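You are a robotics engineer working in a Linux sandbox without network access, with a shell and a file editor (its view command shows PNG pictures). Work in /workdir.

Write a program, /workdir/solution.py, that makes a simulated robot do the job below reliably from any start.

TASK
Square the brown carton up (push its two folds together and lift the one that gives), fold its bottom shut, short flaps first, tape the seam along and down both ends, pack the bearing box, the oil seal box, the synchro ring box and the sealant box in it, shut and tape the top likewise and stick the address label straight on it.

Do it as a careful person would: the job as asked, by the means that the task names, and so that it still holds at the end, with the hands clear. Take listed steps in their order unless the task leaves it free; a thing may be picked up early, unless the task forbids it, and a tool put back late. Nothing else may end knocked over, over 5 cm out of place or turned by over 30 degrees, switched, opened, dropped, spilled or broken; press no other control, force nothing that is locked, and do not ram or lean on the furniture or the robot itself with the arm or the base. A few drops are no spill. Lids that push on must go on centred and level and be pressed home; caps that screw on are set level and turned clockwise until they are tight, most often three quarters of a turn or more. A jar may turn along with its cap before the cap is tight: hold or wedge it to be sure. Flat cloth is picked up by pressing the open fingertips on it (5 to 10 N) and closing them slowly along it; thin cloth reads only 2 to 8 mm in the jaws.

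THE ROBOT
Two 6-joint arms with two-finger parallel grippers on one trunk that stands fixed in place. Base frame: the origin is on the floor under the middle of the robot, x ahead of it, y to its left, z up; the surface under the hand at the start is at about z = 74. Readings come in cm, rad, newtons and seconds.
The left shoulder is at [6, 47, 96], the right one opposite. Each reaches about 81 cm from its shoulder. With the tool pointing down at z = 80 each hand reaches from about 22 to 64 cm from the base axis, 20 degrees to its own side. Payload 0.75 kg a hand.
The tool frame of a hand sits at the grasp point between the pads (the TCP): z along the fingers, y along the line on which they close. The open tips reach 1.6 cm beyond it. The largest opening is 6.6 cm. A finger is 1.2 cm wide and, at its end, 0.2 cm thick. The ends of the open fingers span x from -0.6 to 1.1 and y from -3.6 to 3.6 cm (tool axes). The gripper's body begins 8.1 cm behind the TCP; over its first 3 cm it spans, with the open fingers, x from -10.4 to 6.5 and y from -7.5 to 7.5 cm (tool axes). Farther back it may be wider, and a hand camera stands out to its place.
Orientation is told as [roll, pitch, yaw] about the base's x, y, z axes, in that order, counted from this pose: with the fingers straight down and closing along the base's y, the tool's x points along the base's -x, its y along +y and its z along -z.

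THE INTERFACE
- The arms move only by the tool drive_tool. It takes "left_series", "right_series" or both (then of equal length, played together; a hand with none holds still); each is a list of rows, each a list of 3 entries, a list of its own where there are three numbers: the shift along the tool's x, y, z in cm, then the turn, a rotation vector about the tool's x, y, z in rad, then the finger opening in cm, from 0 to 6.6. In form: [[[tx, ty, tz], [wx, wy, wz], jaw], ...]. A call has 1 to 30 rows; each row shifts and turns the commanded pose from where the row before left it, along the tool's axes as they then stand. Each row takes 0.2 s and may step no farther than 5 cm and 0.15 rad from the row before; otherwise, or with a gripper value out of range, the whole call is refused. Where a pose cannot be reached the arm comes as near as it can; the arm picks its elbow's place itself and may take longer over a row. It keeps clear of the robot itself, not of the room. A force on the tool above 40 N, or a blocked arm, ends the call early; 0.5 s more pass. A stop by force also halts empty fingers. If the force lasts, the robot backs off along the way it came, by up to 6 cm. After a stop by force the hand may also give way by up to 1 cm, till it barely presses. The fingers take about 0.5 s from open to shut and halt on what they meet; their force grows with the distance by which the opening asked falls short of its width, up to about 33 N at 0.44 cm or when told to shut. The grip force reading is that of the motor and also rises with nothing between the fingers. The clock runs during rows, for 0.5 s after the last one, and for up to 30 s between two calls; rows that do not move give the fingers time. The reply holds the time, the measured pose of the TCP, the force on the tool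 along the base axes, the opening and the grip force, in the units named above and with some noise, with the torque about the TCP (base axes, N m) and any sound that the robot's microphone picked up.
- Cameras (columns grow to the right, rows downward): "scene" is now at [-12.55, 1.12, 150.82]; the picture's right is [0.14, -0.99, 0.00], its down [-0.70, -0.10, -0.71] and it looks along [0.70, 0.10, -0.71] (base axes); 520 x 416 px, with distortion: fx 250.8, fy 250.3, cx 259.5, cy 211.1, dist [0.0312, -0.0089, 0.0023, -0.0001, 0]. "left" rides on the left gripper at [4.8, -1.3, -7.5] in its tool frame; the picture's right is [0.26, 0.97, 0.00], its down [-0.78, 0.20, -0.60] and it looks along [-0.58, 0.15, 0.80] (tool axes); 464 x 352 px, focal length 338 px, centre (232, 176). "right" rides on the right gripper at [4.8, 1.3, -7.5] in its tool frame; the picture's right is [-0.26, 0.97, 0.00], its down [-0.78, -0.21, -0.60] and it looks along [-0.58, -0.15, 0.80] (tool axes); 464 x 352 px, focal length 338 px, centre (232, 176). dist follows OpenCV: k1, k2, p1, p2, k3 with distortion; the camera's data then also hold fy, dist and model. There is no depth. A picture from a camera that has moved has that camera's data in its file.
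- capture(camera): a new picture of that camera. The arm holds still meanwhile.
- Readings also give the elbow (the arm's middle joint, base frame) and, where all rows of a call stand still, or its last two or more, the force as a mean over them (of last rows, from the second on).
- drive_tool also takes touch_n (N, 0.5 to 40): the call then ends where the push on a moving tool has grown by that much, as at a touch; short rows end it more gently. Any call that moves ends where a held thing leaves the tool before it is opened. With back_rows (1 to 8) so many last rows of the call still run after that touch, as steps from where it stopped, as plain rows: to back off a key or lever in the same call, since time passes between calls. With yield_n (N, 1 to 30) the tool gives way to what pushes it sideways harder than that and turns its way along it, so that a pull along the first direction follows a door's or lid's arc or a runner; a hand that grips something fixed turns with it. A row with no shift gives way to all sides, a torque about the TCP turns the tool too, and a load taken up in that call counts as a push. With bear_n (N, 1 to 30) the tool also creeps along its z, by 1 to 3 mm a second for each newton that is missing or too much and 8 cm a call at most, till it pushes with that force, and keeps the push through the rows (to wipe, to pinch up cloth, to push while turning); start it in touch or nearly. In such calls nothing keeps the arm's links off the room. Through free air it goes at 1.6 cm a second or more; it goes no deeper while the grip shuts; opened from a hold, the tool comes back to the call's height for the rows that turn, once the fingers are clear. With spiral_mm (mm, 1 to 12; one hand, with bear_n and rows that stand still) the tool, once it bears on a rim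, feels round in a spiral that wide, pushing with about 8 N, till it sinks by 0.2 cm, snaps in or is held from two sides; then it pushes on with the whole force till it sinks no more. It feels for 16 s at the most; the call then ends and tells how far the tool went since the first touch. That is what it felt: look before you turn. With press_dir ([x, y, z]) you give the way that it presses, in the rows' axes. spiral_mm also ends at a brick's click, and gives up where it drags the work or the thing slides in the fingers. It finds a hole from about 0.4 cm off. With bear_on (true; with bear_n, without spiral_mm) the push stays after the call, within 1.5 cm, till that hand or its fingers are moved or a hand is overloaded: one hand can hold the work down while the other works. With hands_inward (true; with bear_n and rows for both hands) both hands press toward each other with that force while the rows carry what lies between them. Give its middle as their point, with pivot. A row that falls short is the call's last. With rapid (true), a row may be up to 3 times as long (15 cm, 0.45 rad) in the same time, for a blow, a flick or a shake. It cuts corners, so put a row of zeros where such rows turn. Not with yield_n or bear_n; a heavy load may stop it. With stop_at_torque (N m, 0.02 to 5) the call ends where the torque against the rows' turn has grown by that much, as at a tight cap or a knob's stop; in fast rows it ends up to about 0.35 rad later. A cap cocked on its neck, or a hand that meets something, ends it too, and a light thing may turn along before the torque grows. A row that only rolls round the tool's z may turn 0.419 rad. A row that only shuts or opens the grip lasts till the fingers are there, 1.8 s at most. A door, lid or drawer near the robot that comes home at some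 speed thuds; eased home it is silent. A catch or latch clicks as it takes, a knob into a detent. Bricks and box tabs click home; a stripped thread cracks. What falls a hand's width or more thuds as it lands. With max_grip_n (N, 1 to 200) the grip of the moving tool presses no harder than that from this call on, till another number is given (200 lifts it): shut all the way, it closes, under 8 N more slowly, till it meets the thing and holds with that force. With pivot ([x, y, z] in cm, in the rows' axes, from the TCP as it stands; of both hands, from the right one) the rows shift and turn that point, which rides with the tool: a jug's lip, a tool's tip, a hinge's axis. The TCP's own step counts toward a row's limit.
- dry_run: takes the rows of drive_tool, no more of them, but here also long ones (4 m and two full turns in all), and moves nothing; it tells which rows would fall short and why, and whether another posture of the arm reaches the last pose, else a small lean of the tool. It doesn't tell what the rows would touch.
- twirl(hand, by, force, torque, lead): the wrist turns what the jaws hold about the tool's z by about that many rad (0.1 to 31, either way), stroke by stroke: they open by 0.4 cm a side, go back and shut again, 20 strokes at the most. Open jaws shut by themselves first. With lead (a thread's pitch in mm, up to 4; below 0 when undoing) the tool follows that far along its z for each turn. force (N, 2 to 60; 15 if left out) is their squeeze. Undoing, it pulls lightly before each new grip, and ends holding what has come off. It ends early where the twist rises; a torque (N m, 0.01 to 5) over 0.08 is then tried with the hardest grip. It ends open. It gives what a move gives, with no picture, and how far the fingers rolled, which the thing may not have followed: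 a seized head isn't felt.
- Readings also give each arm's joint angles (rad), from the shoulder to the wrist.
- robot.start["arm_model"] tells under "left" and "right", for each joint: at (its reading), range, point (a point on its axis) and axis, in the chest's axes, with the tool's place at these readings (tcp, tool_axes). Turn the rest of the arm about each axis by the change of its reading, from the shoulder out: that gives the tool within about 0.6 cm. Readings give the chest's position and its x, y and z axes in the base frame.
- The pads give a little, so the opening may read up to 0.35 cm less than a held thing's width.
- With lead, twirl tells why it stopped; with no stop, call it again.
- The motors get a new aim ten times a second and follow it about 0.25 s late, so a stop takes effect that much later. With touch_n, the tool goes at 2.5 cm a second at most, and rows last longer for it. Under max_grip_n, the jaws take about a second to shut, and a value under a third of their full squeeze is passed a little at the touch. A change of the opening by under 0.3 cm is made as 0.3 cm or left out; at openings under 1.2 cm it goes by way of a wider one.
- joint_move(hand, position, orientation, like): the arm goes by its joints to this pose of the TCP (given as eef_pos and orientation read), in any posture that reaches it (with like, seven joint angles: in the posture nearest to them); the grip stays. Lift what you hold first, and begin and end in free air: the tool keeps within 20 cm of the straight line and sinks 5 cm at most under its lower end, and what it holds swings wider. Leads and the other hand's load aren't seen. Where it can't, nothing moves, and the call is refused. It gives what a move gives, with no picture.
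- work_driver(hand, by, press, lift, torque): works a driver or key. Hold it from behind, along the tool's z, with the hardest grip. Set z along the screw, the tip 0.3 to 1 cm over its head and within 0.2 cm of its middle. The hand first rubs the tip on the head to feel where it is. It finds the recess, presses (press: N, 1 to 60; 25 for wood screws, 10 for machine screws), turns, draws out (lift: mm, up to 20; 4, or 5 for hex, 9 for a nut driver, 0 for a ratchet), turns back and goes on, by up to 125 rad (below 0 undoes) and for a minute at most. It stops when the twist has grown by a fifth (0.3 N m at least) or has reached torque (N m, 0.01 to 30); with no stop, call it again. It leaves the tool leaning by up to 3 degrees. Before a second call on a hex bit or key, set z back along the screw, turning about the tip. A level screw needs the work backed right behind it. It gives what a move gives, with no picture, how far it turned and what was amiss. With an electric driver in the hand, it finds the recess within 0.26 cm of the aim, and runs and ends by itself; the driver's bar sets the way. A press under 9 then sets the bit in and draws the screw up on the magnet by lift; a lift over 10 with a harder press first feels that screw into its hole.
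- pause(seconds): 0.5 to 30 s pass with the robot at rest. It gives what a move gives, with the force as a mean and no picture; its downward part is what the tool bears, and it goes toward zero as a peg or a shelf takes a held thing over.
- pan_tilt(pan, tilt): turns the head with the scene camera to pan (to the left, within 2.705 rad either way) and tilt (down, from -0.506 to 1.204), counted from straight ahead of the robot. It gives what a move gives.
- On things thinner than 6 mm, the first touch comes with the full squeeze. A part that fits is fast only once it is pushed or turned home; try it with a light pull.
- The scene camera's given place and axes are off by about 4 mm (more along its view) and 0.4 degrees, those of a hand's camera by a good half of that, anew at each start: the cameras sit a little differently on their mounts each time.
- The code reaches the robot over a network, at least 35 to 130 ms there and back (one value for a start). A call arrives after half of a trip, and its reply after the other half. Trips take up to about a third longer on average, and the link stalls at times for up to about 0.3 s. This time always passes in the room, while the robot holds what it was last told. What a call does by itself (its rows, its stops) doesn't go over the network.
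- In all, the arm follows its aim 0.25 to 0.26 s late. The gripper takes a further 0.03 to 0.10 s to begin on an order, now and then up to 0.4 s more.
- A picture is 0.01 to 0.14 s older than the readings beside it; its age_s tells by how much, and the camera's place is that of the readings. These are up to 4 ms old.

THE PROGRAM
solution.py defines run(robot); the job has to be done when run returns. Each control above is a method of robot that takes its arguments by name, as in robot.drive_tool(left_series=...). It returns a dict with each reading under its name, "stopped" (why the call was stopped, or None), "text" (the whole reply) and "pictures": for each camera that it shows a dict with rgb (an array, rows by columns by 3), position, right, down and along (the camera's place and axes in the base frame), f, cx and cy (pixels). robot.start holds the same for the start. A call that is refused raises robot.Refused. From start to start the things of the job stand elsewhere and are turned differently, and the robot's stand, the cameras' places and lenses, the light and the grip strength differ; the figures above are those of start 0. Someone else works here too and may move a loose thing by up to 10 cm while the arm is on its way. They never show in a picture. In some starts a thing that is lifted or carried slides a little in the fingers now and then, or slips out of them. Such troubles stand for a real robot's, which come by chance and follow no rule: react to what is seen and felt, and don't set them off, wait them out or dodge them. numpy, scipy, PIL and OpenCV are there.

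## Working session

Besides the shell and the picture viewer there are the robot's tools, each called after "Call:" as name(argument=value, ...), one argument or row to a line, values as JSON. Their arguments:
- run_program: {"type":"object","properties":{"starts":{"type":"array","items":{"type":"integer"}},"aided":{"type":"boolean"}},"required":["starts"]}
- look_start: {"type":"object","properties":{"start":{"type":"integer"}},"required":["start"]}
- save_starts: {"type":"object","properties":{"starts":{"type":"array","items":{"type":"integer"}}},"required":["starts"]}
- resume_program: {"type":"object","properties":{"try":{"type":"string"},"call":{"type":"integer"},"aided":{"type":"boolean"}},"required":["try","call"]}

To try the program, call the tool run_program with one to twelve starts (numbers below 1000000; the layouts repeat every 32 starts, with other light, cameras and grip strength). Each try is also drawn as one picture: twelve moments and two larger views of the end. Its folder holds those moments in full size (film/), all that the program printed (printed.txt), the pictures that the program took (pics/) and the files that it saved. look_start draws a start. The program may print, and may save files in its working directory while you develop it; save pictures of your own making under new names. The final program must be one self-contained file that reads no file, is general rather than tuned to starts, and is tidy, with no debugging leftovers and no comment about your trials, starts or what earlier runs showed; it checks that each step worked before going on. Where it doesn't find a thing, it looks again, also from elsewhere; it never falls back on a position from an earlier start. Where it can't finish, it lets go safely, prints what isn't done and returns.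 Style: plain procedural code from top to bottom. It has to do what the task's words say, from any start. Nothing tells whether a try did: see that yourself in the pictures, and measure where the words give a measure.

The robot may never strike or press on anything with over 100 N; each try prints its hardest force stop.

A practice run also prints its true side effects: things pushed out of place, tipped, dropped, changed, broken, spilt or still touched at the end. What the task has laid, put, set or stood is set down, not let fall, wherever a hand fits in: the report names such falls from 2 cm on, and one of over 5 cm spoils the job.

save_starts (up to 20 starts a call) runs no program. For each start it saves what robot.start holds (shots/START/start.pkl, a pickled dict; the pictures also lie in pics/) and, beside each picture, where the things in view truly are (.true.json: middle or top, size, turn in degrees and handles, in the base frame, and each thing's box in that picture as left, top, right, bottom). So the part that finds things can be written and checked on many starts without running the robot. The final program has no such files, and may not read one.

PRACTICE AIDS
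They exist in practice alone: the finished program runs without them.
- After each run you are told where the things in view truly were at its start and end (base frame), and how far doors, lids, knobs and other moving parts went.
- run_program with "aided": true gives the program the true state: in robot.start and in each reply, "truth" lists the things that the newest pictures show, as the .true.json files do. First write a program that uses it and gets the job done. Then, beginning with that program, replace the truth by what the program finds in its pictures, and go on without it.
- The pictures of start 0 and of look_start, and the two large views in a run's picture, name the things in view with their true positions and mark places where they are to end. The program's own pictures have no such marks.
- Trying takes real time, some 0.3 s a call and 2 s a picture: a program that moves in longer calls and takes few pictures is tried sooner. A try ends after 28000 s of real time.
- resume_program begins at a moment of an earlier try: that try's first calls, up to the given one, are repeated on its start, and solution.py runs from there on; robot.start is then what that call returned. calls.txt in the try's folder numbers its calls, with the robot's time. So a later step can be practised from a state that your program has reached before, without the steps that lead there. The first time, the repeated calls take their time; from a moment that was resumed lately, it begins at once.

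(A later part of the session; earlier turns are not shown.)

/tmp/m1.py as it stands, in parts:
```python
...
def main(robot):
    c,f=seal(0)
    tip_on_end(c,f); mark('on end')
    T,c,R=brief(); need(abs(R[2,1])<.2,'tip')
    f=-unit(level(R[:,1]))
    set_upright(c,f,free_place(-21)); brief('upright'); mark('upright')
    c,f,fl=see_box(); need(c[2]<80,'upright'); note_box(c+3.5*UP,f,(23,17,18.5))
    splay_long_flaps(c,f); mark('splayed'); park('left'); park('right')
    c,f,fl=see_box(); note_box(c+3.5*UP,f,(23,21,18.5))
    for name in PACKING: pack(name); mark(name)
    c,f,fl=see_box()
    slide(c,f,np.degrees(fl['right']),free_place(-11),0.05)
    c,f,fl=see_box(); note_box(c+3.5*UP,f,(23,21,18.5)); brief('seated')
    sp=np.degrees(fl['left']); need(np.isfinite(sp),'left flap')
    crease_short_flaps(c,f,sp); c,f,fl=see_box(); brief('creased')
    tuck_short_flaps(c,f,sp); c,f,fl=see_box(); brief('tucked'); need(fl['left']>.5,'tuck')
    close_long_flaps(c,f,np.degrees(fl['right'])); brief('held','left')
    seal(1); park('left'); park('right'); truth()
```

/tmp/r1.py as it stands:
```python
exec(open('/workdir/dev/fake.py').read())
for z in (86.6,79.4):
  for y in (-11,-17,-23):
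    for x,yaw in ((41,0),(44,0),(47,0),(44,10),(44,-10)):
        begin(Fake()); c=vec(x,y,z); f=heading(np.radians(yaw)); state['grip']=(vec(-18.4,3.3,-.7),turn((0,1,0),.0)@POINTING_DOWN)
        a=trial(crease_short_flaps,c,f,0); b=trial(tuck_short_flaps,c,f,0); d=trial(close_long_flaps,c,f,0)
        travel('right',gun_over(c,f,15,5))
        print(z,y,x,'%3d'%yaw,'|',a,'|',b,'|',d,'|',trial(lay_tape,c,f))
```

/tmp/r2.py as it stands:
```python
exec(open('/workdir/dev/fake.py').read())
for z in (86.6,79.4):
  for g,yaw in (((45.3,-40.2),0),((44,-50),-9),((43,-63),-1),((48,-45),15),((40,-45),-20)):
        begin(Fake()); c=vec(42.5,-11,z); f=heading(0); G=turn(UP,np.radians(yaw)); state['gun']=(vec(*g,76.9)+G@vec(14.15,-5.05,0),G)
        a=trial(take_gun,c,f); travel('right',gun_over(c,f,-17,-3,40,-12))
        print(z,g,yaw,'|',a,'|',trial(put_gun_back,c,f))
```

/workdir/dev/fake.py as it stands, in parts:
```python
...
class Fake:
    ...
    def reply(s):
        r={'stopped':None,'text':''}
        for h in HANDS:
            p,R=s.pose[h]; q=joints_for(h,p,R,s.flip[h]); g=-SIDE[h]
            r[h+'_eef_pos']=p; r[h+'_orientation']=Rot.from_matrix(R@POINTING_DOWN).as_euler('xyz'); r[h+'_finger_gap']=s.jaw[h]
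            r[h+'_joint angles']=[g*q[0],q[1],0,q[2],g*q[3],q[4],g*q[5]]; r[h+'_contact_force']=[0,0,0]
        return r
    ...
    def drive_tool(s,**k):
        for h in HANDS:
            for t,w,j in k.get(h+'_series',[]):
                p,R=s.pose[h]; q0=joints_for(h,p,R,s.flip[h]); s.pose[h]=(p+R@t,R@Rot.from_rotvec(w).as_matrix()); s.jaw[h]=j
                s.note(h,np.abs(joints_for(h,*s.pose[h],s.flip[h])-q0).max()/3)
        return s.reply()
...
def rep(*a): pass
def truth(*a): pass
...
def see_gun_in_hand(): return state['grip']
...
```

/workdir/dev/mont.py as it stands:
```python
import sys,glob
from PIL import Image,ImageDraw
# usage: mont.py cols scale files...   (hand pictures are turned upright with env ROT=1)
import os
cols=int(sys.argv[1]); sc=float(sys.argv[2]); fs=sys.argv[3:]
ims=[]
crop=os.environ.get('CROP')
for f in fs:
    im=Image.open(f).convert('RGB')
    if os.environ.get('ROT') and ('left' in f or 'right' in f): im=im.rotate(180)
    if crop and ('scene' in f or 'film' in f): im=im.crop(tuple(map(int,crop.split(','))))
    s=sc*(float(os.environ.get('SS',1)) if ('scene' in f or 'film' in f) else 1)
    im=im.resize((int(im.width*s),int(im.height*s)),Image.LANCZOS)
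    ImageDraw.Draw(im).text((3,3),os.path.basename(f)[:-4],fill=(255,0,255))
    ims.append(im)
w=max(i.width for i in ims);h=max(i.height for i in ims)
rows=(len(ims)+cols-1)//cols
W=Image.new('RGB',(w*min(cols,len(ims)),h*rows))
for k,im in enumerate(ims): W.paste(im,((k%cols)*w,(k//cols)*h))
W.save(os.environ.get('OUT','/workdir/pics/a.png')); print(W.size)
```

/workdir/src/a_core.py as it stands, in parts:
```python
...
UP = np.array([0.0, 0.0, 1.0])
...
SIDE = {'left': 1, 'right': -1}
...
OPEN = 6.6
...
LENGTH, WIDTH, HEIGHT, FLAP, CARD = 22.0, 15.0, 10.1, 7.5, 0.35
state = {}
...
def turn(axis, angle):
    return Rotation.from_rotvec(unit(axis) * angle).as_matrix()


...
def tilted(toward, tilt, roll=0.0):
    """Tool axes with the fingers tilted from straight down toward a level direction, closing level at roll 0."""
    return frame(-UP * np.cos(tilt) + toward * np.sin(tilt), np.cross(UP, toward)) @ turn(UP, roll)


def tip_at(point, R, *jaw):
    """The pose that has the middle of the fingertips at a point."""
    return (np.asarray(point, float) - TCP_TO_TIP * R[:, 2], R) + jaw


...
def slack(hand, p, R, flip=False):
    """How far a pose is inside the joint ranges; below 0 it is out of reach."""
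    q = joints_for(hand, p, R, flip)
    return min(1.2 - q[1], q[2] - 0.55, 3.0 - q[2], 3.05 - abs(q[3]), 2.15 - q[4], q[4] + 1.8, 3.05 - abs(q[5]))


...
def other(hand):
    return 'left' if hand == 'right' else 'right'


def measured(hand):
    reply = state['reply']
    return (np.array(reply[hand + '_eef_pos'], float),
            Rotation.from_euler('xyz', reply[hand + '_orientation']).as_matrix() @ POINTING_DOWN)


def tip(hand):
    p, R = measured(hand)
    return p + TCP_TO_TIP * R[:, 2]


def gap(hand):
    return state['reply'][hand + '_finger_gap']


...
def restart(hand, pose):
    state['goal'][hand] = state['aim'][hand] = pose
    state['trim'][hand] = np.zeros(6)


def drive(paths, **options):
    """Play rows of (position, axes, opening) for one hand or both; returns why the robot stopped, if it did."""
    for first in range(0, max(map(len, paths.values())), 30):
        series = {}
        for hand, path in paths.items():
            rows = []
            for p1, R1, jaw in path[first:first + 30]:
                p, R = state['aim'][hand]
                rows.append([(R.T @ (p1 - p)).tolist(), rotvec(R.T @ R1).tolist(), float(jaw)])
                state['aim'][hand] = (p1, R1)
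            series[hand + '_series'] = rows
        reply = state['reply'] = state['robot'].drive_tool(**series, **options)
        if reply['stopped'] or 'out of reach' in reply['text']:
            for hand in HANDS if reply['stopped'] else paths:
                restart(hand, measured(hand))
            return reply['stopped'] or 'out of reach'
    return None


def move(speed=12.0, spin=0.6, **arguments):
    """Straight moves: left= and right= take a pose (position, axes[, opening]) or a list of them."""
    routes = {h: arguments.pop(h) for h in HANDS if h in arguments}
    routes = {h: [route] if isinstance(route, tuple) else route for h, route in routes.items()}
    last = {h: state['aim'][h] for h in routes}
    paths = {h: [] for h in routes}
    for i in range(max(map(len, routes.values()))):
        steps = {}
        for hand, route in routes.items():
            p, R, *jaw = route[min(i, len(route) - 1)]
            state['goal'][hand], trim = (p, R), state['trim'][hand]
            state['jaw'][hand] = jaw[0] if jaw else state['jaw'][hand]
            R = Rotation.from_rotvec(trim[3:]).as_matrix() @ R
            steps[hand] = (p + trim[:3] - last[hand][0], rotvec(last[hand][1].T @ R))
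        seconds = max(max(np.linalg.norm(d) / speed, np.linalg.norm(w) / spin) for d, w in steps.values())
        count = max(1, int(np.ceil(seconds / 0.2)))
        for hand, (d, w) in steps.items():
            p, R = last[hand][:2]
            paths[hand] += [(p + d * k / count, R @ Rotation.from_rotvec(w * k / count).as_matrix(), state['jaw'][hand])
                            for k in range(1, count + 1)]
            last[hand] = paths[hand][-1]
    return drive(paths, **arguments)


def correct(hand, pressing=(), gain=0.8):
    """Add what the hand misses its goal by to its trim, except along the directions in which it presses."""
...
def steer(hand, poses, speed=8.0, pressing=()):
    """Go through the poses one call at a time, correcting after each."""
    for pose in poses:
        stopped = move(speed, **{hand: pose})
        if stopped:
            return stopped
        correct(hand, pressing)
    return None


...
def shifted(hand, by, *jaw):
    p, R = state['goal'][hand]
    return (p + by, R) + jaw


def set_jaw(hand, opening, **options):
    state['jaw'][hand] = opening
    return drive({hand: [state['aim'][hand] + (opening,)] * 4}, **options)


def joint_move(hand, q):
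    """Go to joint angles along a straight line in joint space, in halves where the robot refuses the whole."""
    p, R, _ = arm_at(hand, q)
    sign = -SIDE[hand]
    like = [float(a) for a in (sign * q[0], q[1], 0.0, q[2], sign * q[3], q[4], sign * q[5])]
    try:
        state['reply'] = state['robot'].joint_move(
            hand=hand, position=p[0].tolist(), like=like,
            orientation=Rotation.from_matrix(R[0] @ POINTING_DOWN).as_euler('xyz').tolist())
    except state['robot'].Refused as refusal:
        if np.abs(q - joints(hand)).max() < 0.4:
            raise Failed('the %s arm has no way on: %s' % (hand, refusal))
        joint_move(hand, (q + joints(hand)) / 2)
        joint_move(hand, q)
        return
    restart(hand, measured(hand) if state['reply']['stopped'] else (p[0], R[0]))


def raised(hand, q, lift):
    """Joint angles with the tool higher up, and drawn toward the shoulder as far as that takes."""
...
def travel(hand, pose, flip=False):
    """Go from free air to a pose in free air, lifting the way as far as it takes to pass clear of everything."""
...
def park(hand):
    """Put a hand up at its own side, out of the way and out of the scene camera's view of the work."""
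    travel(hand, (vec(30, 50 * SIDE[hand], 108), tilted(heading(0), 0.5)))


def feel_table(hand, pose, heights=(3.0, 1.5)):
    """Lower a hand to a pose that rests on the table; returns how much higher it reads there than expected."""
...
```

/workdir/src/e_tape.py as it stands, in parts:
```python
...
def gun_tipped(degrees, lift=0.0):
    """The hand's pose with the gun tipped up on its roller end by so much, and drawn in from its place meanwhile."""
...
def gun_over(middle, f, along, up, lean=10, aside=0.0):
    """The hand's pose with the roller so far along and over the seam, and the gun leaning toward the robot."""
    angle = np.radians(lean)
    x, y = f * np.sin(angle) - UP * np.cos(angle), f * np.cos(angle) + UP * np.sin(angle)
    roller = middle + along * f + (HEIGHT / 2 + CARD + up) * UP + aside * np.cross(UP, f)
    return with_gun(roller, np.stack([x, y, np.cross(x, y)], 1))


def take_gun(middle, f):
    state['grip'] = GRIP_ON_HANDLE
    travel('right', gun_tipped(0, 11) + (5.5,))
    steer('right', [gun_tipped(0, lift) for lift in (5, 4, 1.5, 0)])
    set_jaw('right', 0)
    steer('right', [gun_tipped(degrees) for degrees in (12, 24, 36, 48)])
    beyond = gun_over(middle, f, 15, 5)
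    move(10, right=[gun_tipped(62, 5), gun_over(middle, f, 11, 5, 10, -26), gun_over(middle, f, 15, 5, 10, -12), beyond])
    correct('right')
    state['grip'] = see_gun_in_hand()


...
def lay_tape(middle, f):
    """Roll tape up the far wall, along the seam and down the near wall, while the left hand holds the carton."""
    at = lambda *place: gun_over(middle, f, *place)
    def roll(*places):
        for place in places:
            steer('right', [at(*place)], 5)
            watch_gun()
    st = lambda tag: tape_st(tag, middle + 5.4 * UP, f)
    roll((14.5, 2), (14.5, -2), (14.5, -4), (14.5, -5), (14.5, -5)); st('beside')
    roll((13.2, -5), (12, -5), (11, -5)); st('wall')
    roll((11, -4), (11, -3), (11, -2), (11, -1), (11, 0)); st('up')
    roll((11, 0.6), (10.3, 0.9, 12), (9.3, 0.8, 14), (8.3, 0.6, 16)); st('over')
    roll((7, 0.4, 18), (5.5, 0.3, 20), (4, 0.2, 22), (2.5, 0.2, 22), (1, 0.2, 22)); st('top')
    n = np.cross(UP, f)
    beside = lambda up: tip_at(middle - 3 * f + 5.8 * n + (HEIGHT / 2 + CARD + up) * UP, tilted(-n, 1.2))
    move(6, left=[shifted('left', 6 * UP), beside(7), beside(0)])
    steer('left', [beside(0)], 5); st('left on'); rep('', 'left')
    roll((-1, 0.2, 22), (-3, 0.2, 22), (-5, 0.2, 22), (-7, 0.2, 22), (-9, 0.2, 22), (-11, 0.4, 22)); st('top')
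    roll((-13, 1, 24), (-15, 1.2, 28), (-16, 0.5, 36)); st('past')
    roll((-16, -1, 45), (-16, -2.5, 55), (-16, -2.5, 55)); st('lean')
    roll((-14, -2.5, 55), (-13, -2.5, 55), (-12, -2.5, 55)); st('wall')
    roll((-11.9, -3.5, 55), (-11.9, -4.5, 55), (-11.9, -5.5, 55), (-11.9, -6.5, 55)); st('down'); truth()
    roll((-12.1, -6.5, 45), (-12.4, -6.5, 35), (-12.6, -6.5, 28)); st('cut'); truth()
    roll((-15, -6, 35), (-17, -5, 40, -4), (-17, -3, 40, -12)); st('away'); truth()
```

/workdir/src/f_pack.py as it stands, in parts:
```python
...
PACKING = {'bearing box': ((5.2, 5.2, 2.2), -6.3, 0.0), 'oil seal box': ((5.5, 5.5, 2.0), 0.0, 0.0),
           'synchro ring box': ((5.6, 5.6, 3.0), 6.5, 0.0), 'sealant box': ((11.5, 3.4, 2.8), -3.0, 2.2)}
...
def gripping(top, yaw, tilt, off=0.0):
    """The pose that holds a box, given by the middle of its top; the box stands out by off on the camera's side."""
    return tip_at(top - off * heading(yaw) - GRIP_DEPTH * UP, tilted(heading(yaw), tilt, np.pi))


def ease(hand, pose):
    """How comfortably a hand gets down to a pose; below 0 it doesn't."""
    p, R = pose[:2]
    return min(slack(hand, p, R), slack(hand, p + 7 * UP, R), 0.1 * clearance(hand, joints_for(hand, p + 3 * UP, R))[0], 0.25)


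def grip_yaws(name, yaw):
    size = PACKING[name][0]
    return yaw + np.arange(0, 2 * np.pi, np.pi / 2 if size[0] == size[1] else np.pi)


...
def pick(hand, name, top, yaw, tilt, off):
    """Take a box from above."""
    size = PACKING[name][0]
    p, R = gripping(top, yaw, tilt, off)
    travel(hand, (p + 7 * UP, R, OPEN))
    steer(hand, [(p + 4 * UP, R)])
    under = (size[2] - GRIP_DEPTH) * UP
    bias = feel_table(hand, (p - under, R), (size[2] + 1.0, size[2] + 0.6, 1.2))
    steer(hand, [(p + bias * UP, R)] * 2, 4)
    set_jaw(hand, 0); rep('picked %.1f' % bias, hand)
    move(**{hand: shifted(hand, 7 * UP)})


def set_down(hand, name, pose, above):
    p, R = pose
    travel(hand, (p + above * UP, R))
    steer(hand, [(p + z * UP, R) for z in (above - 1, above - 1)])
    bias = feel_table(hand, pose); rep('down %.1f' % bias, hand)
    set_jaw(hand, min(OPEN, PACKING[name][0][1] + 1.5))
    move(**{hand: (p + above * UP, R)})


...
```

View /workdir/runs/079_start15/film.png

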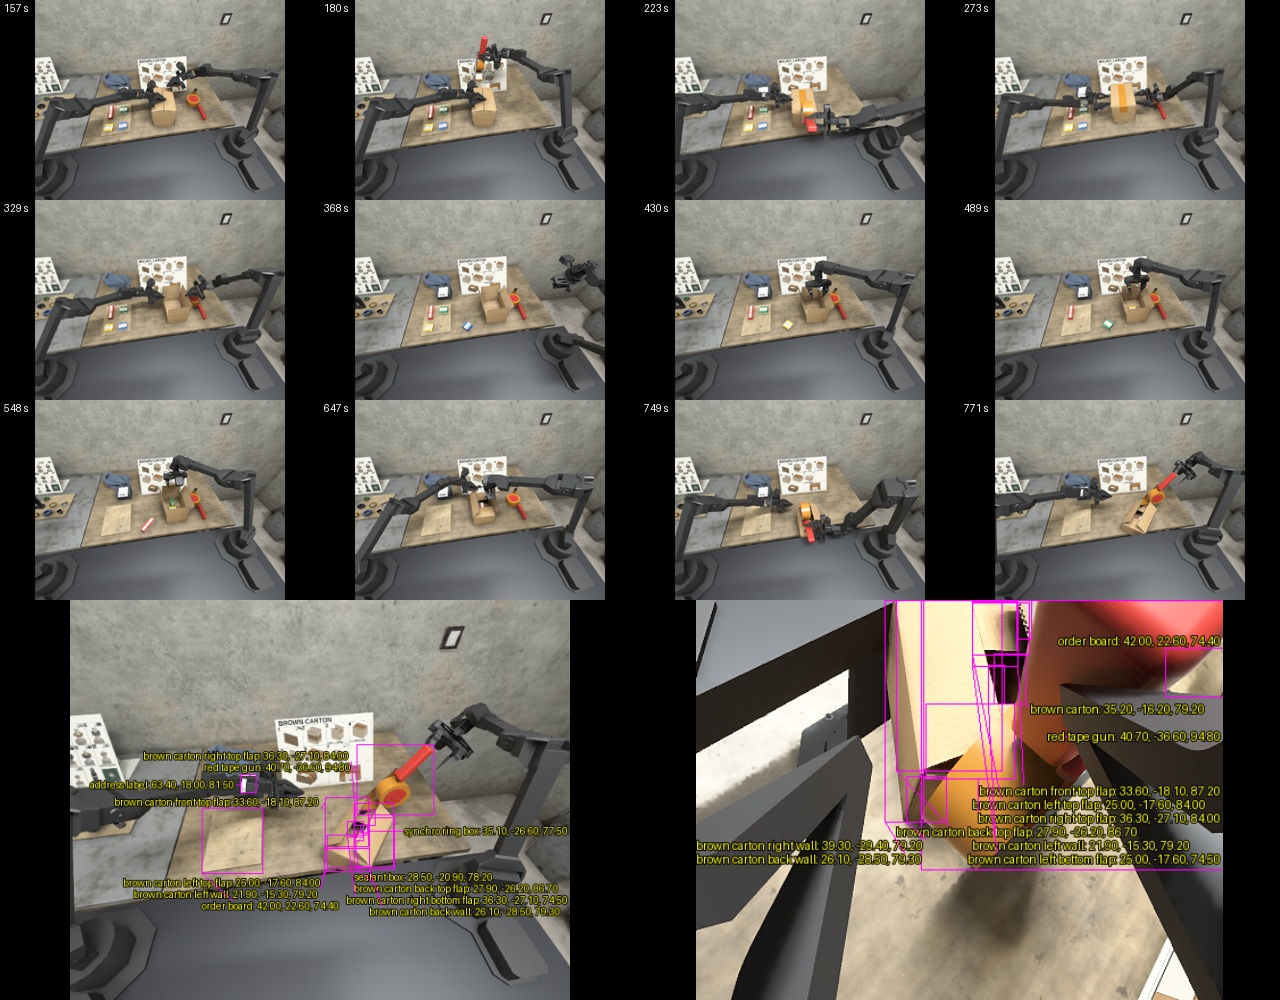

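```bash
cd /workdir
python3 - <<'EOF'
s=open('/workdir/src/a_core.py').read()
old=s[s.index("        if reply['stopped'] or 'out of reach' in reply['text']:"):s.index("def move(")]
new='''        if reply['stopped'] or 'out of reach' in reply['text']:
            for hand in paths:
                restart(hand, measured(hand))
            if reply['stopped']:
                keep_pressing([hand for hand in HANDS if hand not in paths])
            return reply['stopped'] or 'out of reach'
    return None


def keep_pressing(hands):
    """A stop lets both arms go slack; give a hand that had no part in it its push back."""
    for hand in hands:
        (p, R), (p_now, R_now) = state['aim'][hand], measured(hand)
        step = [(R_now.T @ (p - p_now) / 4).tolist(), [0.0] * 3, float(state['jaw'][hand])]
        state['aim'][hand] = (p, R_now)
        state['reply'] = state['robot'].drive_tool(**{hand + '_series': [step] * 4})
        if state['reply']['stopped']:
            for either in HANDS:
                restart(either, measured(either))


'''
s=s.replace(old,new)
s=s.replace('''        stopped = move(speed, **{hand: pose})
        if stopped:
            return stopped
        correct(hand, pressing)''','''        stopped = move(speed, **{hand: pose}) and move(speed / 2, **{hand: pose})
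        if stopped:
            return stopped
        correct(hand, pressing)''')
s=s.replace('''    """Go through the poses one call at a time, correcting after each."""''','''    """Go through the poses one call at a time, correcting after each. Joint friction alone can stop a call, so
    a stopped one is tried once more."""''')
s=s.replace('''    restart(hand, measured(hand) if state['reply']['stopped'] else (p[0], R[0]))
''','''    restart(hand, measured(hand) if state['reply']['stopped'] else (p[0], R[0]))
    if state['reply']['stopped']:
        keep_pressing([other(hand)])
''')
open('/workdir/src/a_core.py','w').write(s)

s=open('/workdir/src/f_pack.py').read()
old=s[s.index("    steer(hand, [(p + 4 * UP, R)])"):s.index("    move(**{hand: shifted(hand, 7 * UP)})")]
s=s.replace(old,'''    steer(hand, [(p + z * UP, R) for z in (4, 2.5, 2.2, 2.0, 0.7, 0)], 6); rep('around', hand)
    set_jaw(hand, 0); rep('picked', hand)
''').replace("    size = PACKING[name][0]\n    p, R = gripping(top, yaw, tilt, off)","    p, R = gripping(top, yaw, tilt, off)")
s=s.replace('''    steer(hand, [(p + z * UP, R) for z in (above - 1, above - 1)])
    bias = feel_table(hand, pose); rep('down %.1f' % bias, hand)''','''    steer(hand, [(p + z * UP, R) for z in (above - 1, 3, 1.2, 0.3, -0.2)]); rep('down', hand)''')
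open('/workdir/src/f_pack.py','w').write(s)

s=open('/workdir/src/e_tape.py').read()
old=s[s.index("    beyond = gun_over("):s.index("    state['grip'] = see_gun_in_hand()")]
s=s.replace(old,'''    steer('right', [gun_tipped(62, 4), gun_over(middle, f, 9, 0, 10, -24), gun_over(middle, f, 14.5, -2, 10, -14)], 12)
''')
s=s.replace("roll((14.5, 2), (14.5, -2), (14.5, -4), (14.5, -5), (14.5, -5)); st('beside')","roll((15, -4, 10, -6), (14.5, -5), (14.2, -5)); st('beside')")
old=s[s.index("    roll((-13, 1, 24)"):]
s=s.replace(old,'''    roll((-13, 1, 24), (-15, 1.2, 28), (-15.5, -0.5, 34)); st('past')
    roll((-15, -2.5, 43), (-14, -2.5, 49)); st('lean')
    roll((-13, -2.5, 51), (-12.1, -2.5, 52)); st('wall')
    roll((-12, -3.5, 52), (-12, -4.5, 52), (-12, -5.5, 52)); st('down')
    roll((-12.2, -5.5, 43), (-12.4, -5.5, 34), (-12.6, -5.5, 27)); st('cut')
    roll((-15, -5, 30), (-16.5, -4, 32, -4), (-16.5, -2, 35, -12)); st('away'); truth()
''')
open('/workdir/src/e_tape.py','w').write(s)
EOF
cat > src/g_label.py <<'EOF'


# ---------------------------------------------------------------- the label

LABEL_LENGTH, LABEL_WIDTH, LABEL_PINCH = 11.4, 7.6, 1.5


def label_axes(hand, f, pitch, roll):
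    """Tool axes that hold the label by its near end, askew for reach, with the label pitched down along f."""
    return turn(np.cross(UP, f), pitch) @ turn(UP, -0.5 * SIDE[hand]) @ tilted(f, 1.25, roll)


def stick_label(middle, f):
    edge, along = state['label']
    top = middle + (HEIGHT / 2 + CARD) * UP
    free = LABEL_LENGTH - LABEL_PINCH
    near = top + (LABEL_PINCH - LABEL_LENGTH / 2) * f
    score, hand, roll = max((min(ease(h, tip_at(edge - d * along, label_axes(h, along, 0, r))) for d in (-1.5, 6)) +
                       min(slack(h, *tip_at(near + z * UP, label_axes(h, f, 0.25, r))) for z in (0, 8)), h, r)
                      for h in HANDS for r in (np.pi / 2, -np.pi / 2))
    print('label', score, hand, roll)
    R = label_axes(hand, along, 0, roll)
    at = lambda inward, up=0.0: tip_at(edge + inward * along + up * UP, R)
    lab = lambda tag: print(tag, tip(hand).round(1), gap(hand), {k: v for k, v in truth().get('address label', {}).items() if k in ('centre', 'yaw', 'tilt', 'size')})
    travel(hand, at(-5) + (3.0,))
    steer(hand, [at(-3), at(-1), at(LABEL_PINCH)])
    set_jaw(hand, 0); lab('pinched')
    move(5, **{hand: [at(-3, 0.5), at(-9, 3), at(-11, 10)]}); lab('off')
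    R = label_axes(hand, f, 0.25, roll)
    arc = lambda angle: tip_at(near + free * (1 - np.cos(angle)) * f + (0.4 + free * np.sin(angle)) * UP, R)
    move(10, **{hand: tip_at(near + 2 * f + 12 * UP, R)})
    steer(hand, [tip_at(near + 2 * f + 10 * UP, R), arc(0.75)]); lab('over'); truth(hand)
    steer(hand, [arc(a) for a in (0.6, 0.45, 0.3)], 4); lab('touch')
    steer(hand, [arc(a) for a in (0.15, 0.05, 0)], 4); lab('down'); truth(hand)
    set_jaw(hand, 1.5)
    move(4, **{hand: [shifted(hand, -3 * R[:, 2] + 0.6 * UP), shifted(hand, -7 * R[:, 2] + 3 * UP)]}); lab('free'); truth(hand)
    park(hand); lab('parked')
    R = tilted(f, 0.0)
    travel('right', tip_at(top + 6 * UP, R, OPEN))
    for s in (4.5, 1.5, -1.5, -4.5):
        steer('right', [tip_at(top + s * f + z * UP, R) for z in (2.5, 1.2)])
        move(5, right=tip_at(top + s * f - 1.2 * UP, R)); rep('press', 'right')
        move(right=tip_at(top + s * f + 3 * UP, R))
    park('right'); lab('done')
EOF
python3 /tmp/r2.py; sed -i 's/for y in (-11,-17,-23)/for y in (-11,)/; s/((41,0),(44,0),(47,0),(44,10),(44,-10))/((40,0),(42,0),(44,0),(42,6),(42,-6))/; s/gun_over(c,f,15,5)/gun_over(c,f,15,-2)/' /tmp/r1.py; python3 /tmp/r1.py
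sed -i "s/    seal(1); park('left'); park('right'); truth()/    c,f=seal(1); park('left'); park('right'); c,f,fl=see_box(); stick_label(c,f)/; s/free_place(-11),0.05/free_place(-11)-vec(.5,0,0),0.05/" /tmp/m1.py; dev/mk.sh < /tmp/m1.py
```

```text
86.6 (45.3, -40.2) 0 | r 0.06 q6   53 | r 0.15 q6   47
86.6 (44, -50) -9 | r-0.06 q6   53 | r 0.07 q6   49
86.6 (43, -63) -1 | r-0.18 q6   55 | r-0.03 q6   51
86.6 (48, -45) 15 | r 0.05 q6   53 | r 0.15 q6   47
86.6 (40, -45) -20 | r-0.03 q6   53 | r 0.09 q6   49
79.4 (45.3, -40.2) 0 | r 0.06 q6   51 | r 0.08 near 47
79.4 (44, -50) -9 | r-0.06 q6   52 | r 0.08 q6   49
79.4 (43, -63) -1 | r-0.18 q6   55 | r-0.03 q6   51
79.4 (48, -45) 15 | r 0.05 q6   51 | r 0.08 near 47
79.4 (40, -45) -20 | r-0.03 q6   52 | r 0.08 near 49
86.6 -11 40   0 | l 0.52 far  55 r 0.05 q6   58 | l 0.19 q2   58 r 0.06 q7   49 | l 0.33 far  57 r 0.58 jump 44 | l 0.46 q2   51 r 0.17 near 53
86.6 -11 42   0 | l 0.40 far  56 r-0.04 q6   60 | l 0.01 far  60 r 0.11 q7   50 | l 0.17 far  58 r 0.58 jump 46 | l 0.42 q2   53 r 0.22 near 55
86.6 -11 44   0 | l 0.24 far  58 r-0.20 q6   61 | l-0.11 q2   61 r 0.17 q7   51 | l-0.05 far  60 r 0.58 jump 48 | l 0.37 q2   54 r 0.27 near 57
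86.6 -11 42   6 | l 0.56 q2   54 r-0.08 q6   60 | l 0.20 q2   58 r 0.23 q7   49 | l 0.36 far  57 r 0.59 jump 48 | l 0.44 q2   52 r 0.29 near 57
86.6 -11 42  -6 | l 0.13 far  59 r 0.01 q6   60 | l-0.15 far  62 r 0.01 q7   50 | l-0.03 far  60 r 0.58 jump 44 | l 0.39 q2   53 r 0.19 near 52
79.4 -11 40   0 | l 0.43 q2   53 r 0.30 q7   55 | l 0.06 q2   58 r-1.48 jump 45 | l 0.29 q2   56 r 0.53 q2   43 | l 0.31 q2   51 r 0.04 near 52
79.4 -11 42   0 | l 0.37 q2   55 r 0.25 q6   57 | l-0.03 q2   59 r-1.48 jump 46 | l 0.25 q2   57 r 0.49 q2   45 | l 0.28 q2   52 r 0.10 near 54
79.4 -11 44   0 | l 0.31 q2   56 r 0.18 q6   58 | l-0.23 q2   61 r-0.04 q7   47 | l 0.19 far  58 r 0.45 q2   46 | l 0.24 q2   53 r 0.16 near 56
79.4 -11 42   6 | l 0.46 q2   52 r 0.21 q6   57 | l 0.08 q2   58 r-0.02 q7   46 | l 0.27 q2   55 r 0.45 q2   46 | l 0.30 q2   51 r 0.19 near 56
79.4 -11 42  -6 | l 0.27 q2   57 r 0.25 q7   57 | l-0.23 q2   61 r-1.49 jump 47 | l 0.13 far  59 r 0.53 q2   43 | l 0.25 q2   53 r 0.06 near 51
```

Call:
resume_program(
  try="075_start15",
  call=107,
  aided=true,
)

```text
start 15: the program ran to its end; ended at 793 s after 489 calls; force stops 0; side effects: none; picture: runs/080_start15/film.png
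truly, at the start (base frame, cm): brown carton middle [42.5, -2.5, 74.2], turned -90.0 degrees; bearing box middle [33.5, 17.7, 76.0], turned -86.0 degrees; brown carton inside top [38.0, -2.5, 81.8], turned -90.0 degrees; oil seal box middle [33.8, 27.3, 75.9], turned -95.0 degrees; synchro ring box middle [47.5, 17.7, 76.4], turned -93.0 degrees; sealant box middle [47.0, 27.3, 76.3], turned 2.0 degrees; address label middle [63.4, 18.0, 81.5], turned -90.0 degrees; order board middle [42.0, 22.5, 74.4], turned -90.0 degrees; brown carton left bottom flap middle [34.0, 1.0, 74.8], turned to 0.0 degrees (shut 90.0, open 0.0); brown carton front bottom flap middle [33.6, -2.5, 74.2], turned to 0.0 degrees (shut 90.0, open 0.0); brown carton back bottom flap middle [33.6, -17.5, 75.1], turned to 0.0 degrees (shut 90.0, open 0.0); brown carton left wall middle [42.5, 1.0, 74.8], turned to 2.0 degrees (shut 90.0, open 0.0); brown carton back wall middle [42.5, -17.5, 75.1], turned to 178.0 degrees (shut 90.0, open 0.0); brown carton left top flap middle [51.0, 1.0, 74.8], turned to 0.0 degrees (shut 90.0, open 0.0); label feeder middle [66.0, 18.0, 77.7], turned -90.0 degrees; brown carton front top flap middle [51.4, -2.5, 74.2], turned to 0.0 degrees (shut 90.0, open 0.0)
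truly, at the end (base frame, cm): brown carton middle [32.7, 40.3, 79.7], turned 111.0 degrees; address label middle [66.7, 44.7, 74.0], turned 102.0 degrees; brown carton right top flap middle [37.1, 50.3, 84.1], turned to 89.8 degrees (shut 90.0, open 0.0); brown carton front top flap middle [36.1, 41.9, 84.8], turned to 90.1 degrees (shut 90.0, open 0.0); brown carton back top flap middle [43.3, 45.0, 84.8], turned to 90.0 degrees (shut 90.0, open 0.0); brown carton left top flap middle [42.3, 36.6, 84.8], turned to 89.8 degrees (shut 90.0, open 0.0); brown carton left wall middle [43.9, 32.8, 80.3], turned to 89.1 degrees (shut 90.0, open 0.0); red tape gun middle [46.5, -40.8, 76.9], turned -1.0 degrees; needle bearing middle [54.0, 66.0, 76.2], turned -13.0 degrees; order board middle [42.0, 22.6, 74.4], turned -90.0 degrees
truly, parts that move: brown carton left bottom flap turns from 90 (shut) to 0 (open) degrees: 0 at the start, 0 to 90 on the way, 89.7 at the end; brown carton front bottom flap turns from 90 (shut) to 0 (open) degrees: 0 at the start, 0 to 90.3 on the way, 90 at the end; brown carton back bottom flap turns from 90 (shut) to 0 (open) degrees: 0 at the start, 0 to 90.3 on the way, 90 at the end; brown carton left wall turns from 90 (shut) to 0 (open) degrees: 2 at the start, 2 to 89.6 on the way, 89.1 at the end; brown carton back wall turns from 90 (shut) to 0 (open) degrees: 178 at the start, 90.4 to 178 on the way, 90.9 at the end; brown carton left top flap turns from 90 (shut) to 0 (open) degrees: 0 at the start, 0 to 111.8 on the way, 89.8 at the end; brown carton front top flap turns from 90 (shut) to 0 (open) degrees: 0 at the start, -33.9 to 90.2 on the way, 90.1 at the end; brown carton right bottom flap turns from 90 (shut) to 0 (open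) degrees: 89.2 at the start, 89.2 to 90 on the way, 89.7 at the end
  -4.7] trim [0.8 0.2 1.1] gap 2.23 tau 12 box [-0.1 -0. ] [90, 90, 90]
#524 down nom [-12.2   0.5  -5.5] true [-12.3   0.5  -7.6] trim [1.2 0.3 1.1] gap 2.34 tau 13 box [-0.1 -0. ] [90, 90, 90]
#527 cut nom [-12.5   0.7  -5.3] true [-14.5   0.7  -6.7] trim [ 1.8 -0.3  1.4] gap 2.38 tau 15 box [ 0.9 -0. ] [90, 90, 90]
#530 away nom [-16.4 -11.7  -1.5] true [-18.1 -11.7  -3.3] trim [-0.2 -0.   0.8] gap 2.38 tau 18 box [ 0.9 -0. ] [90, 90, 90]
MARK taped call 531
MARK back call 541
label 0.2574525313246592 left 1.5707963267948966
#549 OUT OF REACH ['left hand out of reach, approached as far as the arm can: row 2 (row 2: joint 4 at its end (1 is at the shoulder); short by 1.3 cm and 0.017 rad)']
#551 OUT OF REACH ['left hand out of reach, approached as far as the arm can: row 1 (row 1: joint 4 at its end (1 is at the shoulder); short by 1.5 cm and 0.017 rad)']
#552 OUT OF REACH ['left hand out of reach, approached as far as the arm can: row 3 (row 3: joint 4 at its end (1 is at the shoulder); short by 0.8 cm and 0.017 rad)']
pinched [58.  17.7 81.9] 0.0 {'centre': [63.5, 18.0, 82.1], 'size': [7.6, 11.4, 0.0], 'yaw': -90.0, 'tilt': 0}
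off [47.  18.2 90.7] 0.0 {'centre': [51.9, 18.5, 88.0], 'size': [7.6, 11.4, 0.0], 'yaw': -95.0, 'tilt': 35}
over [ 41.5 -11.6  91.8] 0.0 {'centre': [45.9, -12.1, 88.3], 'size': [7.6, 11.4, 0.0], 'yaw': -94.0, 'tilt': 43}
touch [ 39.2 -11.7  87.8] 0.0 {'centre': [44.7, -12.2, 86.4], 'size': [7.6, 11.4, 0.0], 'yaw': -91.0, 'tilt': 18}
down [ 39.1 -11.7  86.1] 0.0 {'centre': [44.7, -12.2, 85.5], 'size': [7.6, 11.4, 0.0], 'yaw': -92.0, 'tilt': 0}
free [33.1 -8.4 87.3] 1.55 {'centre': [38.4, -8.9, 86.2], 'size': [7.6, 11.4, 0.0], 'yaw': -92.0, 'tilt': 11}
parked [ 30.8  50.  106.3] 1.51 {'centre': [47.9, 48.5, 91.6], 'size': [7.6, 11.4, 0.0], 'yaw': 47.0, 'tilt': 77}
#581 press r tip [ 47.7 -11.1  83.8] miss [0.2 0.1 0.4] [ 0. -0.  0.] trim [0.2 0.3 0.8] F [3. 2. 3.] gap 6.59 q [0.7 0.8 1.  0.  1.3 0.7]
#585 press r tip [ 44.5 -11.3  84.5] miss [-0.   0.1  1.1] [ 1. -1.  0.] trim [0.3 0.1 2. ] F [6. 5. 2.] gap 6.59 q [0.7 0.7 1.2 0.  1.2 0.7]
#589 press r tip [ 41.6 -11.4  84.1] miss [0.1 0.1 0.7] [ 1. -1. -0.] trim [-0.   0.3  1. ] F [3. 2. 4.] gap 6.59 q [ 0.8  0.6  1.3 -0.   1.2  0.8]
#593 press r tip [ 38.6 -11.3  84.6] miss [0.1 0.3 1.2] [ 1. -1.  0.] trim [0.2 0.1 1.4] F [2. 2. 3.] gap 6.59 q [0.8 0.5 1.5 0.  1.1 0.8]
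done [ 30.7  50.  106.1] 1.51 {'centre': [66.7, 44.7, 74.0], 'size': [7.6, 11.4, 0.0], 'yaw': 102.0, 'tilt': 0}
```

```bash
cd /workdir && P=runs/080_start15/pics; ls $P | grep png | tail -14 | tr '\n' ' '; grep -E "STOP|OUT|around|picked|down [lr]|name|MARK top|tau" runs/080_start15/printed.txt | sed -E "s/ trim \[[^]]*\]//; s/ q \[.*//; s/'size.*'yaw//; s/'foot.*//; s/right hand out of reach, approached as far as the arm can: //" | cut -c1-150 | head -70
```

```text
580_scene.png 591_scene.png 594_scene.png 603_scene.png 605_scene.png 609_scene.png 610_left.png 614_scene.png 618_scene.png 619_left.png 622_scene.png 623_left.png 625_scene.png 645_scene.png grip [-18.33   2.68  -0.97] tau 8.0
#128 beside nom [14.6 -0.2 -5.3] true [14.6 -0.2 -5.4] gap 2.16 tau 8 box [ 0.  -0.2] [88, 86]
#131 wall nom [12.2 -0.5 -4.9] true [12.5 -0.5 -5. ] gap 2.16 tau 8 box [ 0.  -0.2] [89, 87]
#136 up nom [10.7  0.1  0. ] true [11.   0.1 -0.1] gap 2.16 tau 9 box [-1.3 -0.1] [90, 87]
#140 over nom [ 8.3 -0.   1.4] true [ 8.5 -0.   1.4] gap 2.16 tau 8 box [-1.3 -0.1] [90, 88]
#145 top nom [1.5 0.2 0.9] true [2.1 0.2 1. ] gap 2.16 tau 9 box [-1.3 -0.1] [90, 90]
#147 left on nom [1.4 0.1 0.8] true [ 2.2 -0.   1. ] gap 2.16 tau 9 box [-1.3 -0.1] [90, 90]
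#153 top nom [-11.2   0.1   0.1] true [-8.9  0.1  1. ] gap 2.3 tau 7 box [-1.3 -0.1] [90, 90]
#156 past nom [-15.9   0.1  -0.8] true [-15.7   0.1  -0.8] gap 2.16 tau 9 box [-1.3 -0.1] [90, 90]
#158 lean nom [-14.9   0.1  -2.7] true [-13.9   0.1  -2.7] gap 2.16 tau 7 box [-1.3 -0.1] [90, 90]
#160 wall nom [-12.   -0.1  -2.7] true [-12.9  -0.1  -4.4] gap 2.38 tau 7 box [-0.5 -0.1] [90, 90]
#163 down nom [-12.1   0.2  -5.6] true [-13.1   0.2  -7.3] gap 2.38 tau 7 box [-0.5 -0.1] [90, 90]
#166 cut nom [-12.6   0.5  -5.5] true [-14.7   0.5  -6.2] gap 2.38 tau 9 box [ 0.4 -0.2] [90, 90]
#169 away nom [-16.5 -11.7  -1.4] true [-18.9 -11.7  -2.7] gap 2.38 tau 9 box [ 0.4 -0.2] [90, 90]
#205 OUT OF REACH ["row 2 (row 2: the arm would meet the robot's body; short by 0.3 cm and 0.0 rad)"]
#250 around l tip [33.6 17.6 75.9] miss [ 0.  -0.1  0. ] [-0. -0. -0.] F [ 1. -1.  3.] gap 6.59
#251 picked l tip [33.6 17.7 75.9] miss [ 0.1 -0.  -0. ] [-0. -0.  0.] F [-1.  0.  5.] gap 5.26
#259 down l tip [32.  -0.  75.1] miss [-0.  -0.   0.3] [-0. -0. -0.] F [0. 0. 7.] gap 5.26
#272 around r tip [30.9  1.1 74.9] miss [-0.  -0.2 -0.1] [-0.  0. -0.] F [-3. -7.  3.] gap 6.59
#273 picked r tip [30.9  1.1 74.9] miss [-0.  -0.2 -0.1] [-0.  0. -0.] F [ -5. -11.   4.] gap 5.15
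#282 down r tip [ 37.8 -20.1  75.8] miss [-0.   0.1  0.3] [ 0. -0.  0.] F [-0. -1.  8.] gap 5.15
{'name': 'bearing box', 'centre': [37.0, -20.4, 75.8], ': 2.0, 'tilt': 0, 
#292 around l tip [33.8 27.3 75.8] miss [-0.  -0.   0.1] [-0. -0. -0.] F [0. 0. 3.] gap 6.59
#293 picked l tip [33.8 27.3 75.7] miss [ 0. -0.  0.] [ 0. -0.  0.] F [-0.  1.  4.] gap 5.4
#301 down l tip [31.9 -0.  74.8] miss [-0.1 -0.   0.2] [0. 0. 0.] F [-1.  2.  7.] gap 5.4
#313 around r tip [31.7  0.3 74.9] miss [0.  0.  0.1] [ 0. -0.  0.] F [2. 3. 3.] gap 6.59
#314 picked r tip [31.7  0.3 74.9] miss [0.  0.  0.1] [ 0. -0.  0.] F [-0. -1.  6.] gap 5.29
#324 down r tip [ 42.9 -20.1  75.5] miss [-0.   0.2  0.2] [-0. -0.  0.] F [-10.  -6.  10.] gap 5.29
{'name': 'oil seal box', 'centre': [43.3, -20.5, 75.3], ': 1.0, 'tilt': 0, 
#334 around l tip [47.3 17.9 76.5] miss [-0.1  0.1 -0.2] [ 0.  0. -0.] F [-2.  1.  2.] gap 6.59
#335 picked l tip [47.3 17.8 76.5] miss [-0.2  0.  -0.2] [ 0.  0. -0.] F [0. 0. 4.] gap 5.62
#342 down l tip [32.   0.2 75.5] miss [-0.   0.2 -0.1] [ 0.  0. -0.] F [-5.  9.  4.] gap 5.62
#354 around r tip [31.2  1.1 75.8] miss [-0. -0. -0.] [ 0.  0. -0.] F [2. 2. 2.] gap 6.59
#355 picked r tip [31.2  1.1 75.7] miss [-0.  -0.  -0.1] [-0. -0. -0.] F [-1. -2.  5.] gap 5.54
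#365 down r tip [ 48.8 -20.4  76.7] miss [-0.1 -0.   0.4] [-0. -0. -0.] F [-12.  -7.  12.] gap 5.54
{'name': 'synchro ring box', 'centre': [49.6, -20.7, 76.2], ': -90.0, 'tilt': 0, 
#375 around l tip [47.  27.3 76.5] miss [ 0. -0.  0.] [-0.  0.  0.] F [-1.  0.  3.] gap 6.59
#376 picked l tip [47.1 27.4 76.5] miss [ 0.1 -0.   0. ] [-0. -0. -0.] F [-1.  1.  4.] gap 3.38
#383 down l tip [32.   0.2 75.4] miss [0.  0.2 0. ] [0. 0. 0.] F [-2.  6.  4.] gap 3.35
#395 around r tip [31.9  0.7 75.7] miss [0.  0.2 0.1] [ 0. -0.  0.] F [-2. -3.  3.] gap 6.59
#396 picked r tip [31.9  0.7 75.7] miss [-0.   0.2  0.1] [0. 0. 0.] F [-4. -6.  4.] gap 3.31
#406 down r tip [ 40.8 -20.4  79.1] miss [0.1 0.  0.8] [ 0. -0. -0.] F [-8. -5. 23.] gap 3.31
{'name': 'sealant box', 'centre': [41.1, -20.6, 78.7], ': 180.0, 'tilt': 4, 
#451 OUT OF REACH ['left hand out of reach, approached as far as the arm can: row 8 (row 8: joint 2 at its end (1 is at the shoulder); short by 0.6 cm
grip [-18.64   2.62  -1.08] tau 7.0
#489 beside nom [14.6 -0.2 -5.5] true [14.6 -0.2 -5.6] gap 2.16 tau 7 box [-0. -0.] [90, 88, 90]
#492 wall nom [12.2 -0.3 -4.9] true [12.6 -0.3 -4.9] gap 2.16 tau 7 box [-0. -0.] [90, 88, 90]
#497 up nom [10.3  0.6  0.6] true [11.7  0.6  0.5] gap 2.23 tau 11 box [-0. -0.] [90, 88, 90]
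#501 over nom [8.1 0.6 1.5] true [8.7 0.7 1.3] gap 2.16 tau 13 box [-0.1 -0. ] [90, 88, 90]
#506 top nom [ 1.2 -0.   0.3] true [ 3.5 -0.   0.9] gap 2.3 tau 11 box [-0.1 -0. ] [90, 90, 90]
#508 left on nom [ 1.1 -0.   0.3] true [3.5 0.  1. ] gap 2.3 tau 11 box [-0.1 -0. ] [90, 90, 90]
#514 top nom [-11.3   0.1   0.1] true [-8.4  0.1  0.9] gap 2.3 tau 10 box [-0.1 -0. ] [90, 90, 90]
#517 past nom [-15.6   0.1  -0. ] true [-15.1   0.1  -0. ] gap 2.16 tau 10 box [-0.1 -0. ] [90, 90, 90]
#519 lean nom [-14.1   0.5  -2.7] true [-12.7   0.6  -3.1] gap 2.16 tau 11 box [-0.1 -0. ] [90, 90, 90]
#521 wall nom [-13.2   0.1  -3.5] true [-12.4   0.1  -4.7] gap 2.23 tau 12 box [-0.1 -0. ] [90, 90, 90]
#524 down nom [-12.2   0.5  -5.5] true [-12.3   0.5  -7.6] gap 2.34 tau 13 box [-0.1 -0. ] [90, 90, 90]
#527 cut nom [-12.5   0.7  -5.3] true [-14.5   0.7  -6.7] gap 2.38 tau 15 box [ 0.9 -0. ] [90, 90, 90]
#530 away nom [-16.4 -11.7  -1.5] true [-18.1 -11.7  -3.3] gap 2.38 tau 18 box [ 0.9 -0. ] [90, 90, 90]
#549 OUT OF REACH ['left hand out of reach, approached as far as the arm can: row 2 (row 2: joint 4 at its end (1 is at the shoulder); short by 1.3 cm
#551 OUT OF REACH ['left hand out of reach, approached as far as the arm can: row 1 (row 1: joint 4 at its end (1 is at the shoulder); short by 1.5 cm
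#552 OUT OF REACH ['left hand out of reach, approached as far as the arm can: row 3 (row 3: joint 4 at its end (1 is at the shoulder); short by 0.8 cm
```

```bash
cd /workdir && P=runs/080_start15/pics; CROP=160,100,392,276 SS=2 python3 dev/mont.py 3 1 $P/609_scene.png $P/614_scene.png $P/618_scene.png $P/619_left.png $P/622_scene.png $P/623_left.png $P/625_scene.png $P/610_left.png $P/603_scene.png
```

```text
(1392, 1056)
```

View /workdir/pics/a.png

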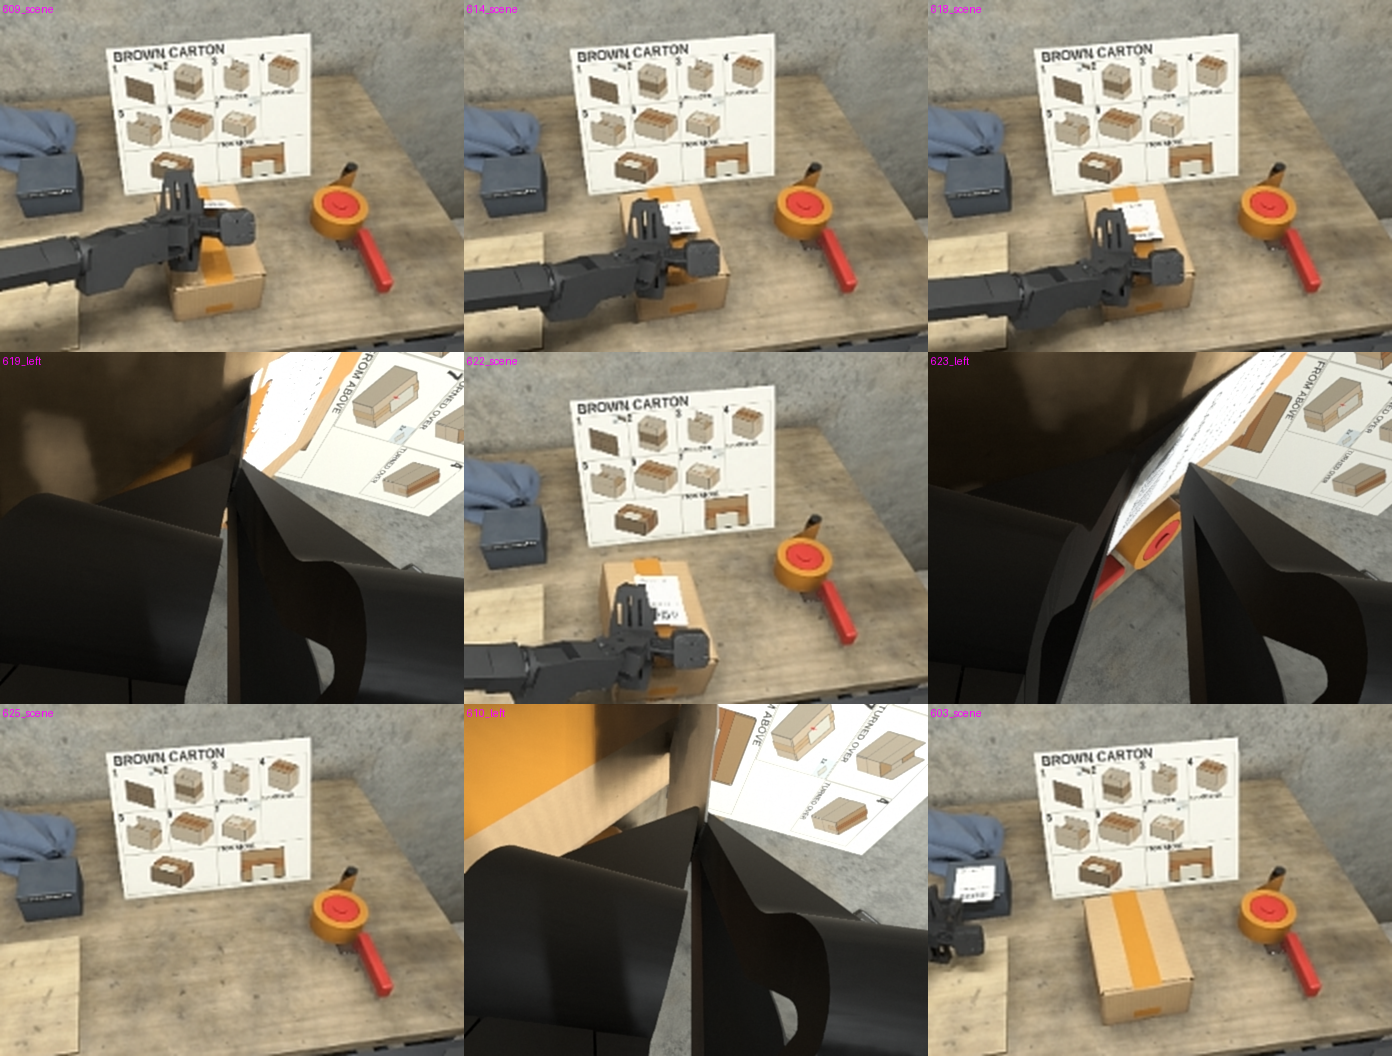

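```bash
cd /workdir && P=runs/080_start15/pics; ls $P | grep png | head -12 | tr '\n' ' '; ls runs/080_start15/film | tr '\n' ' '; CROP=215,130,325,270 SS=4 python3 dev/mont.py 3 1 $(ls $P/*scene.png | sed -n '3p') $P/580_scene.png $P/594_scene.png
```

```text
141_scene.png 159_right.png 160_scene.png 210_scene.png 222_scene.png 266_scene.png 286_scene.png 287_scene.png 309_scene.png 321_scene.png 331_scene.png 352_scene.png 00_157s.png 01_200s.png 02_234s.png 03_309s.png 04_352s.png 05_426s.png 06_489s.png 07_586s.png 08_693s.png 09_757s.png 10_768s.png 11_793s.png (1320, 560)
```

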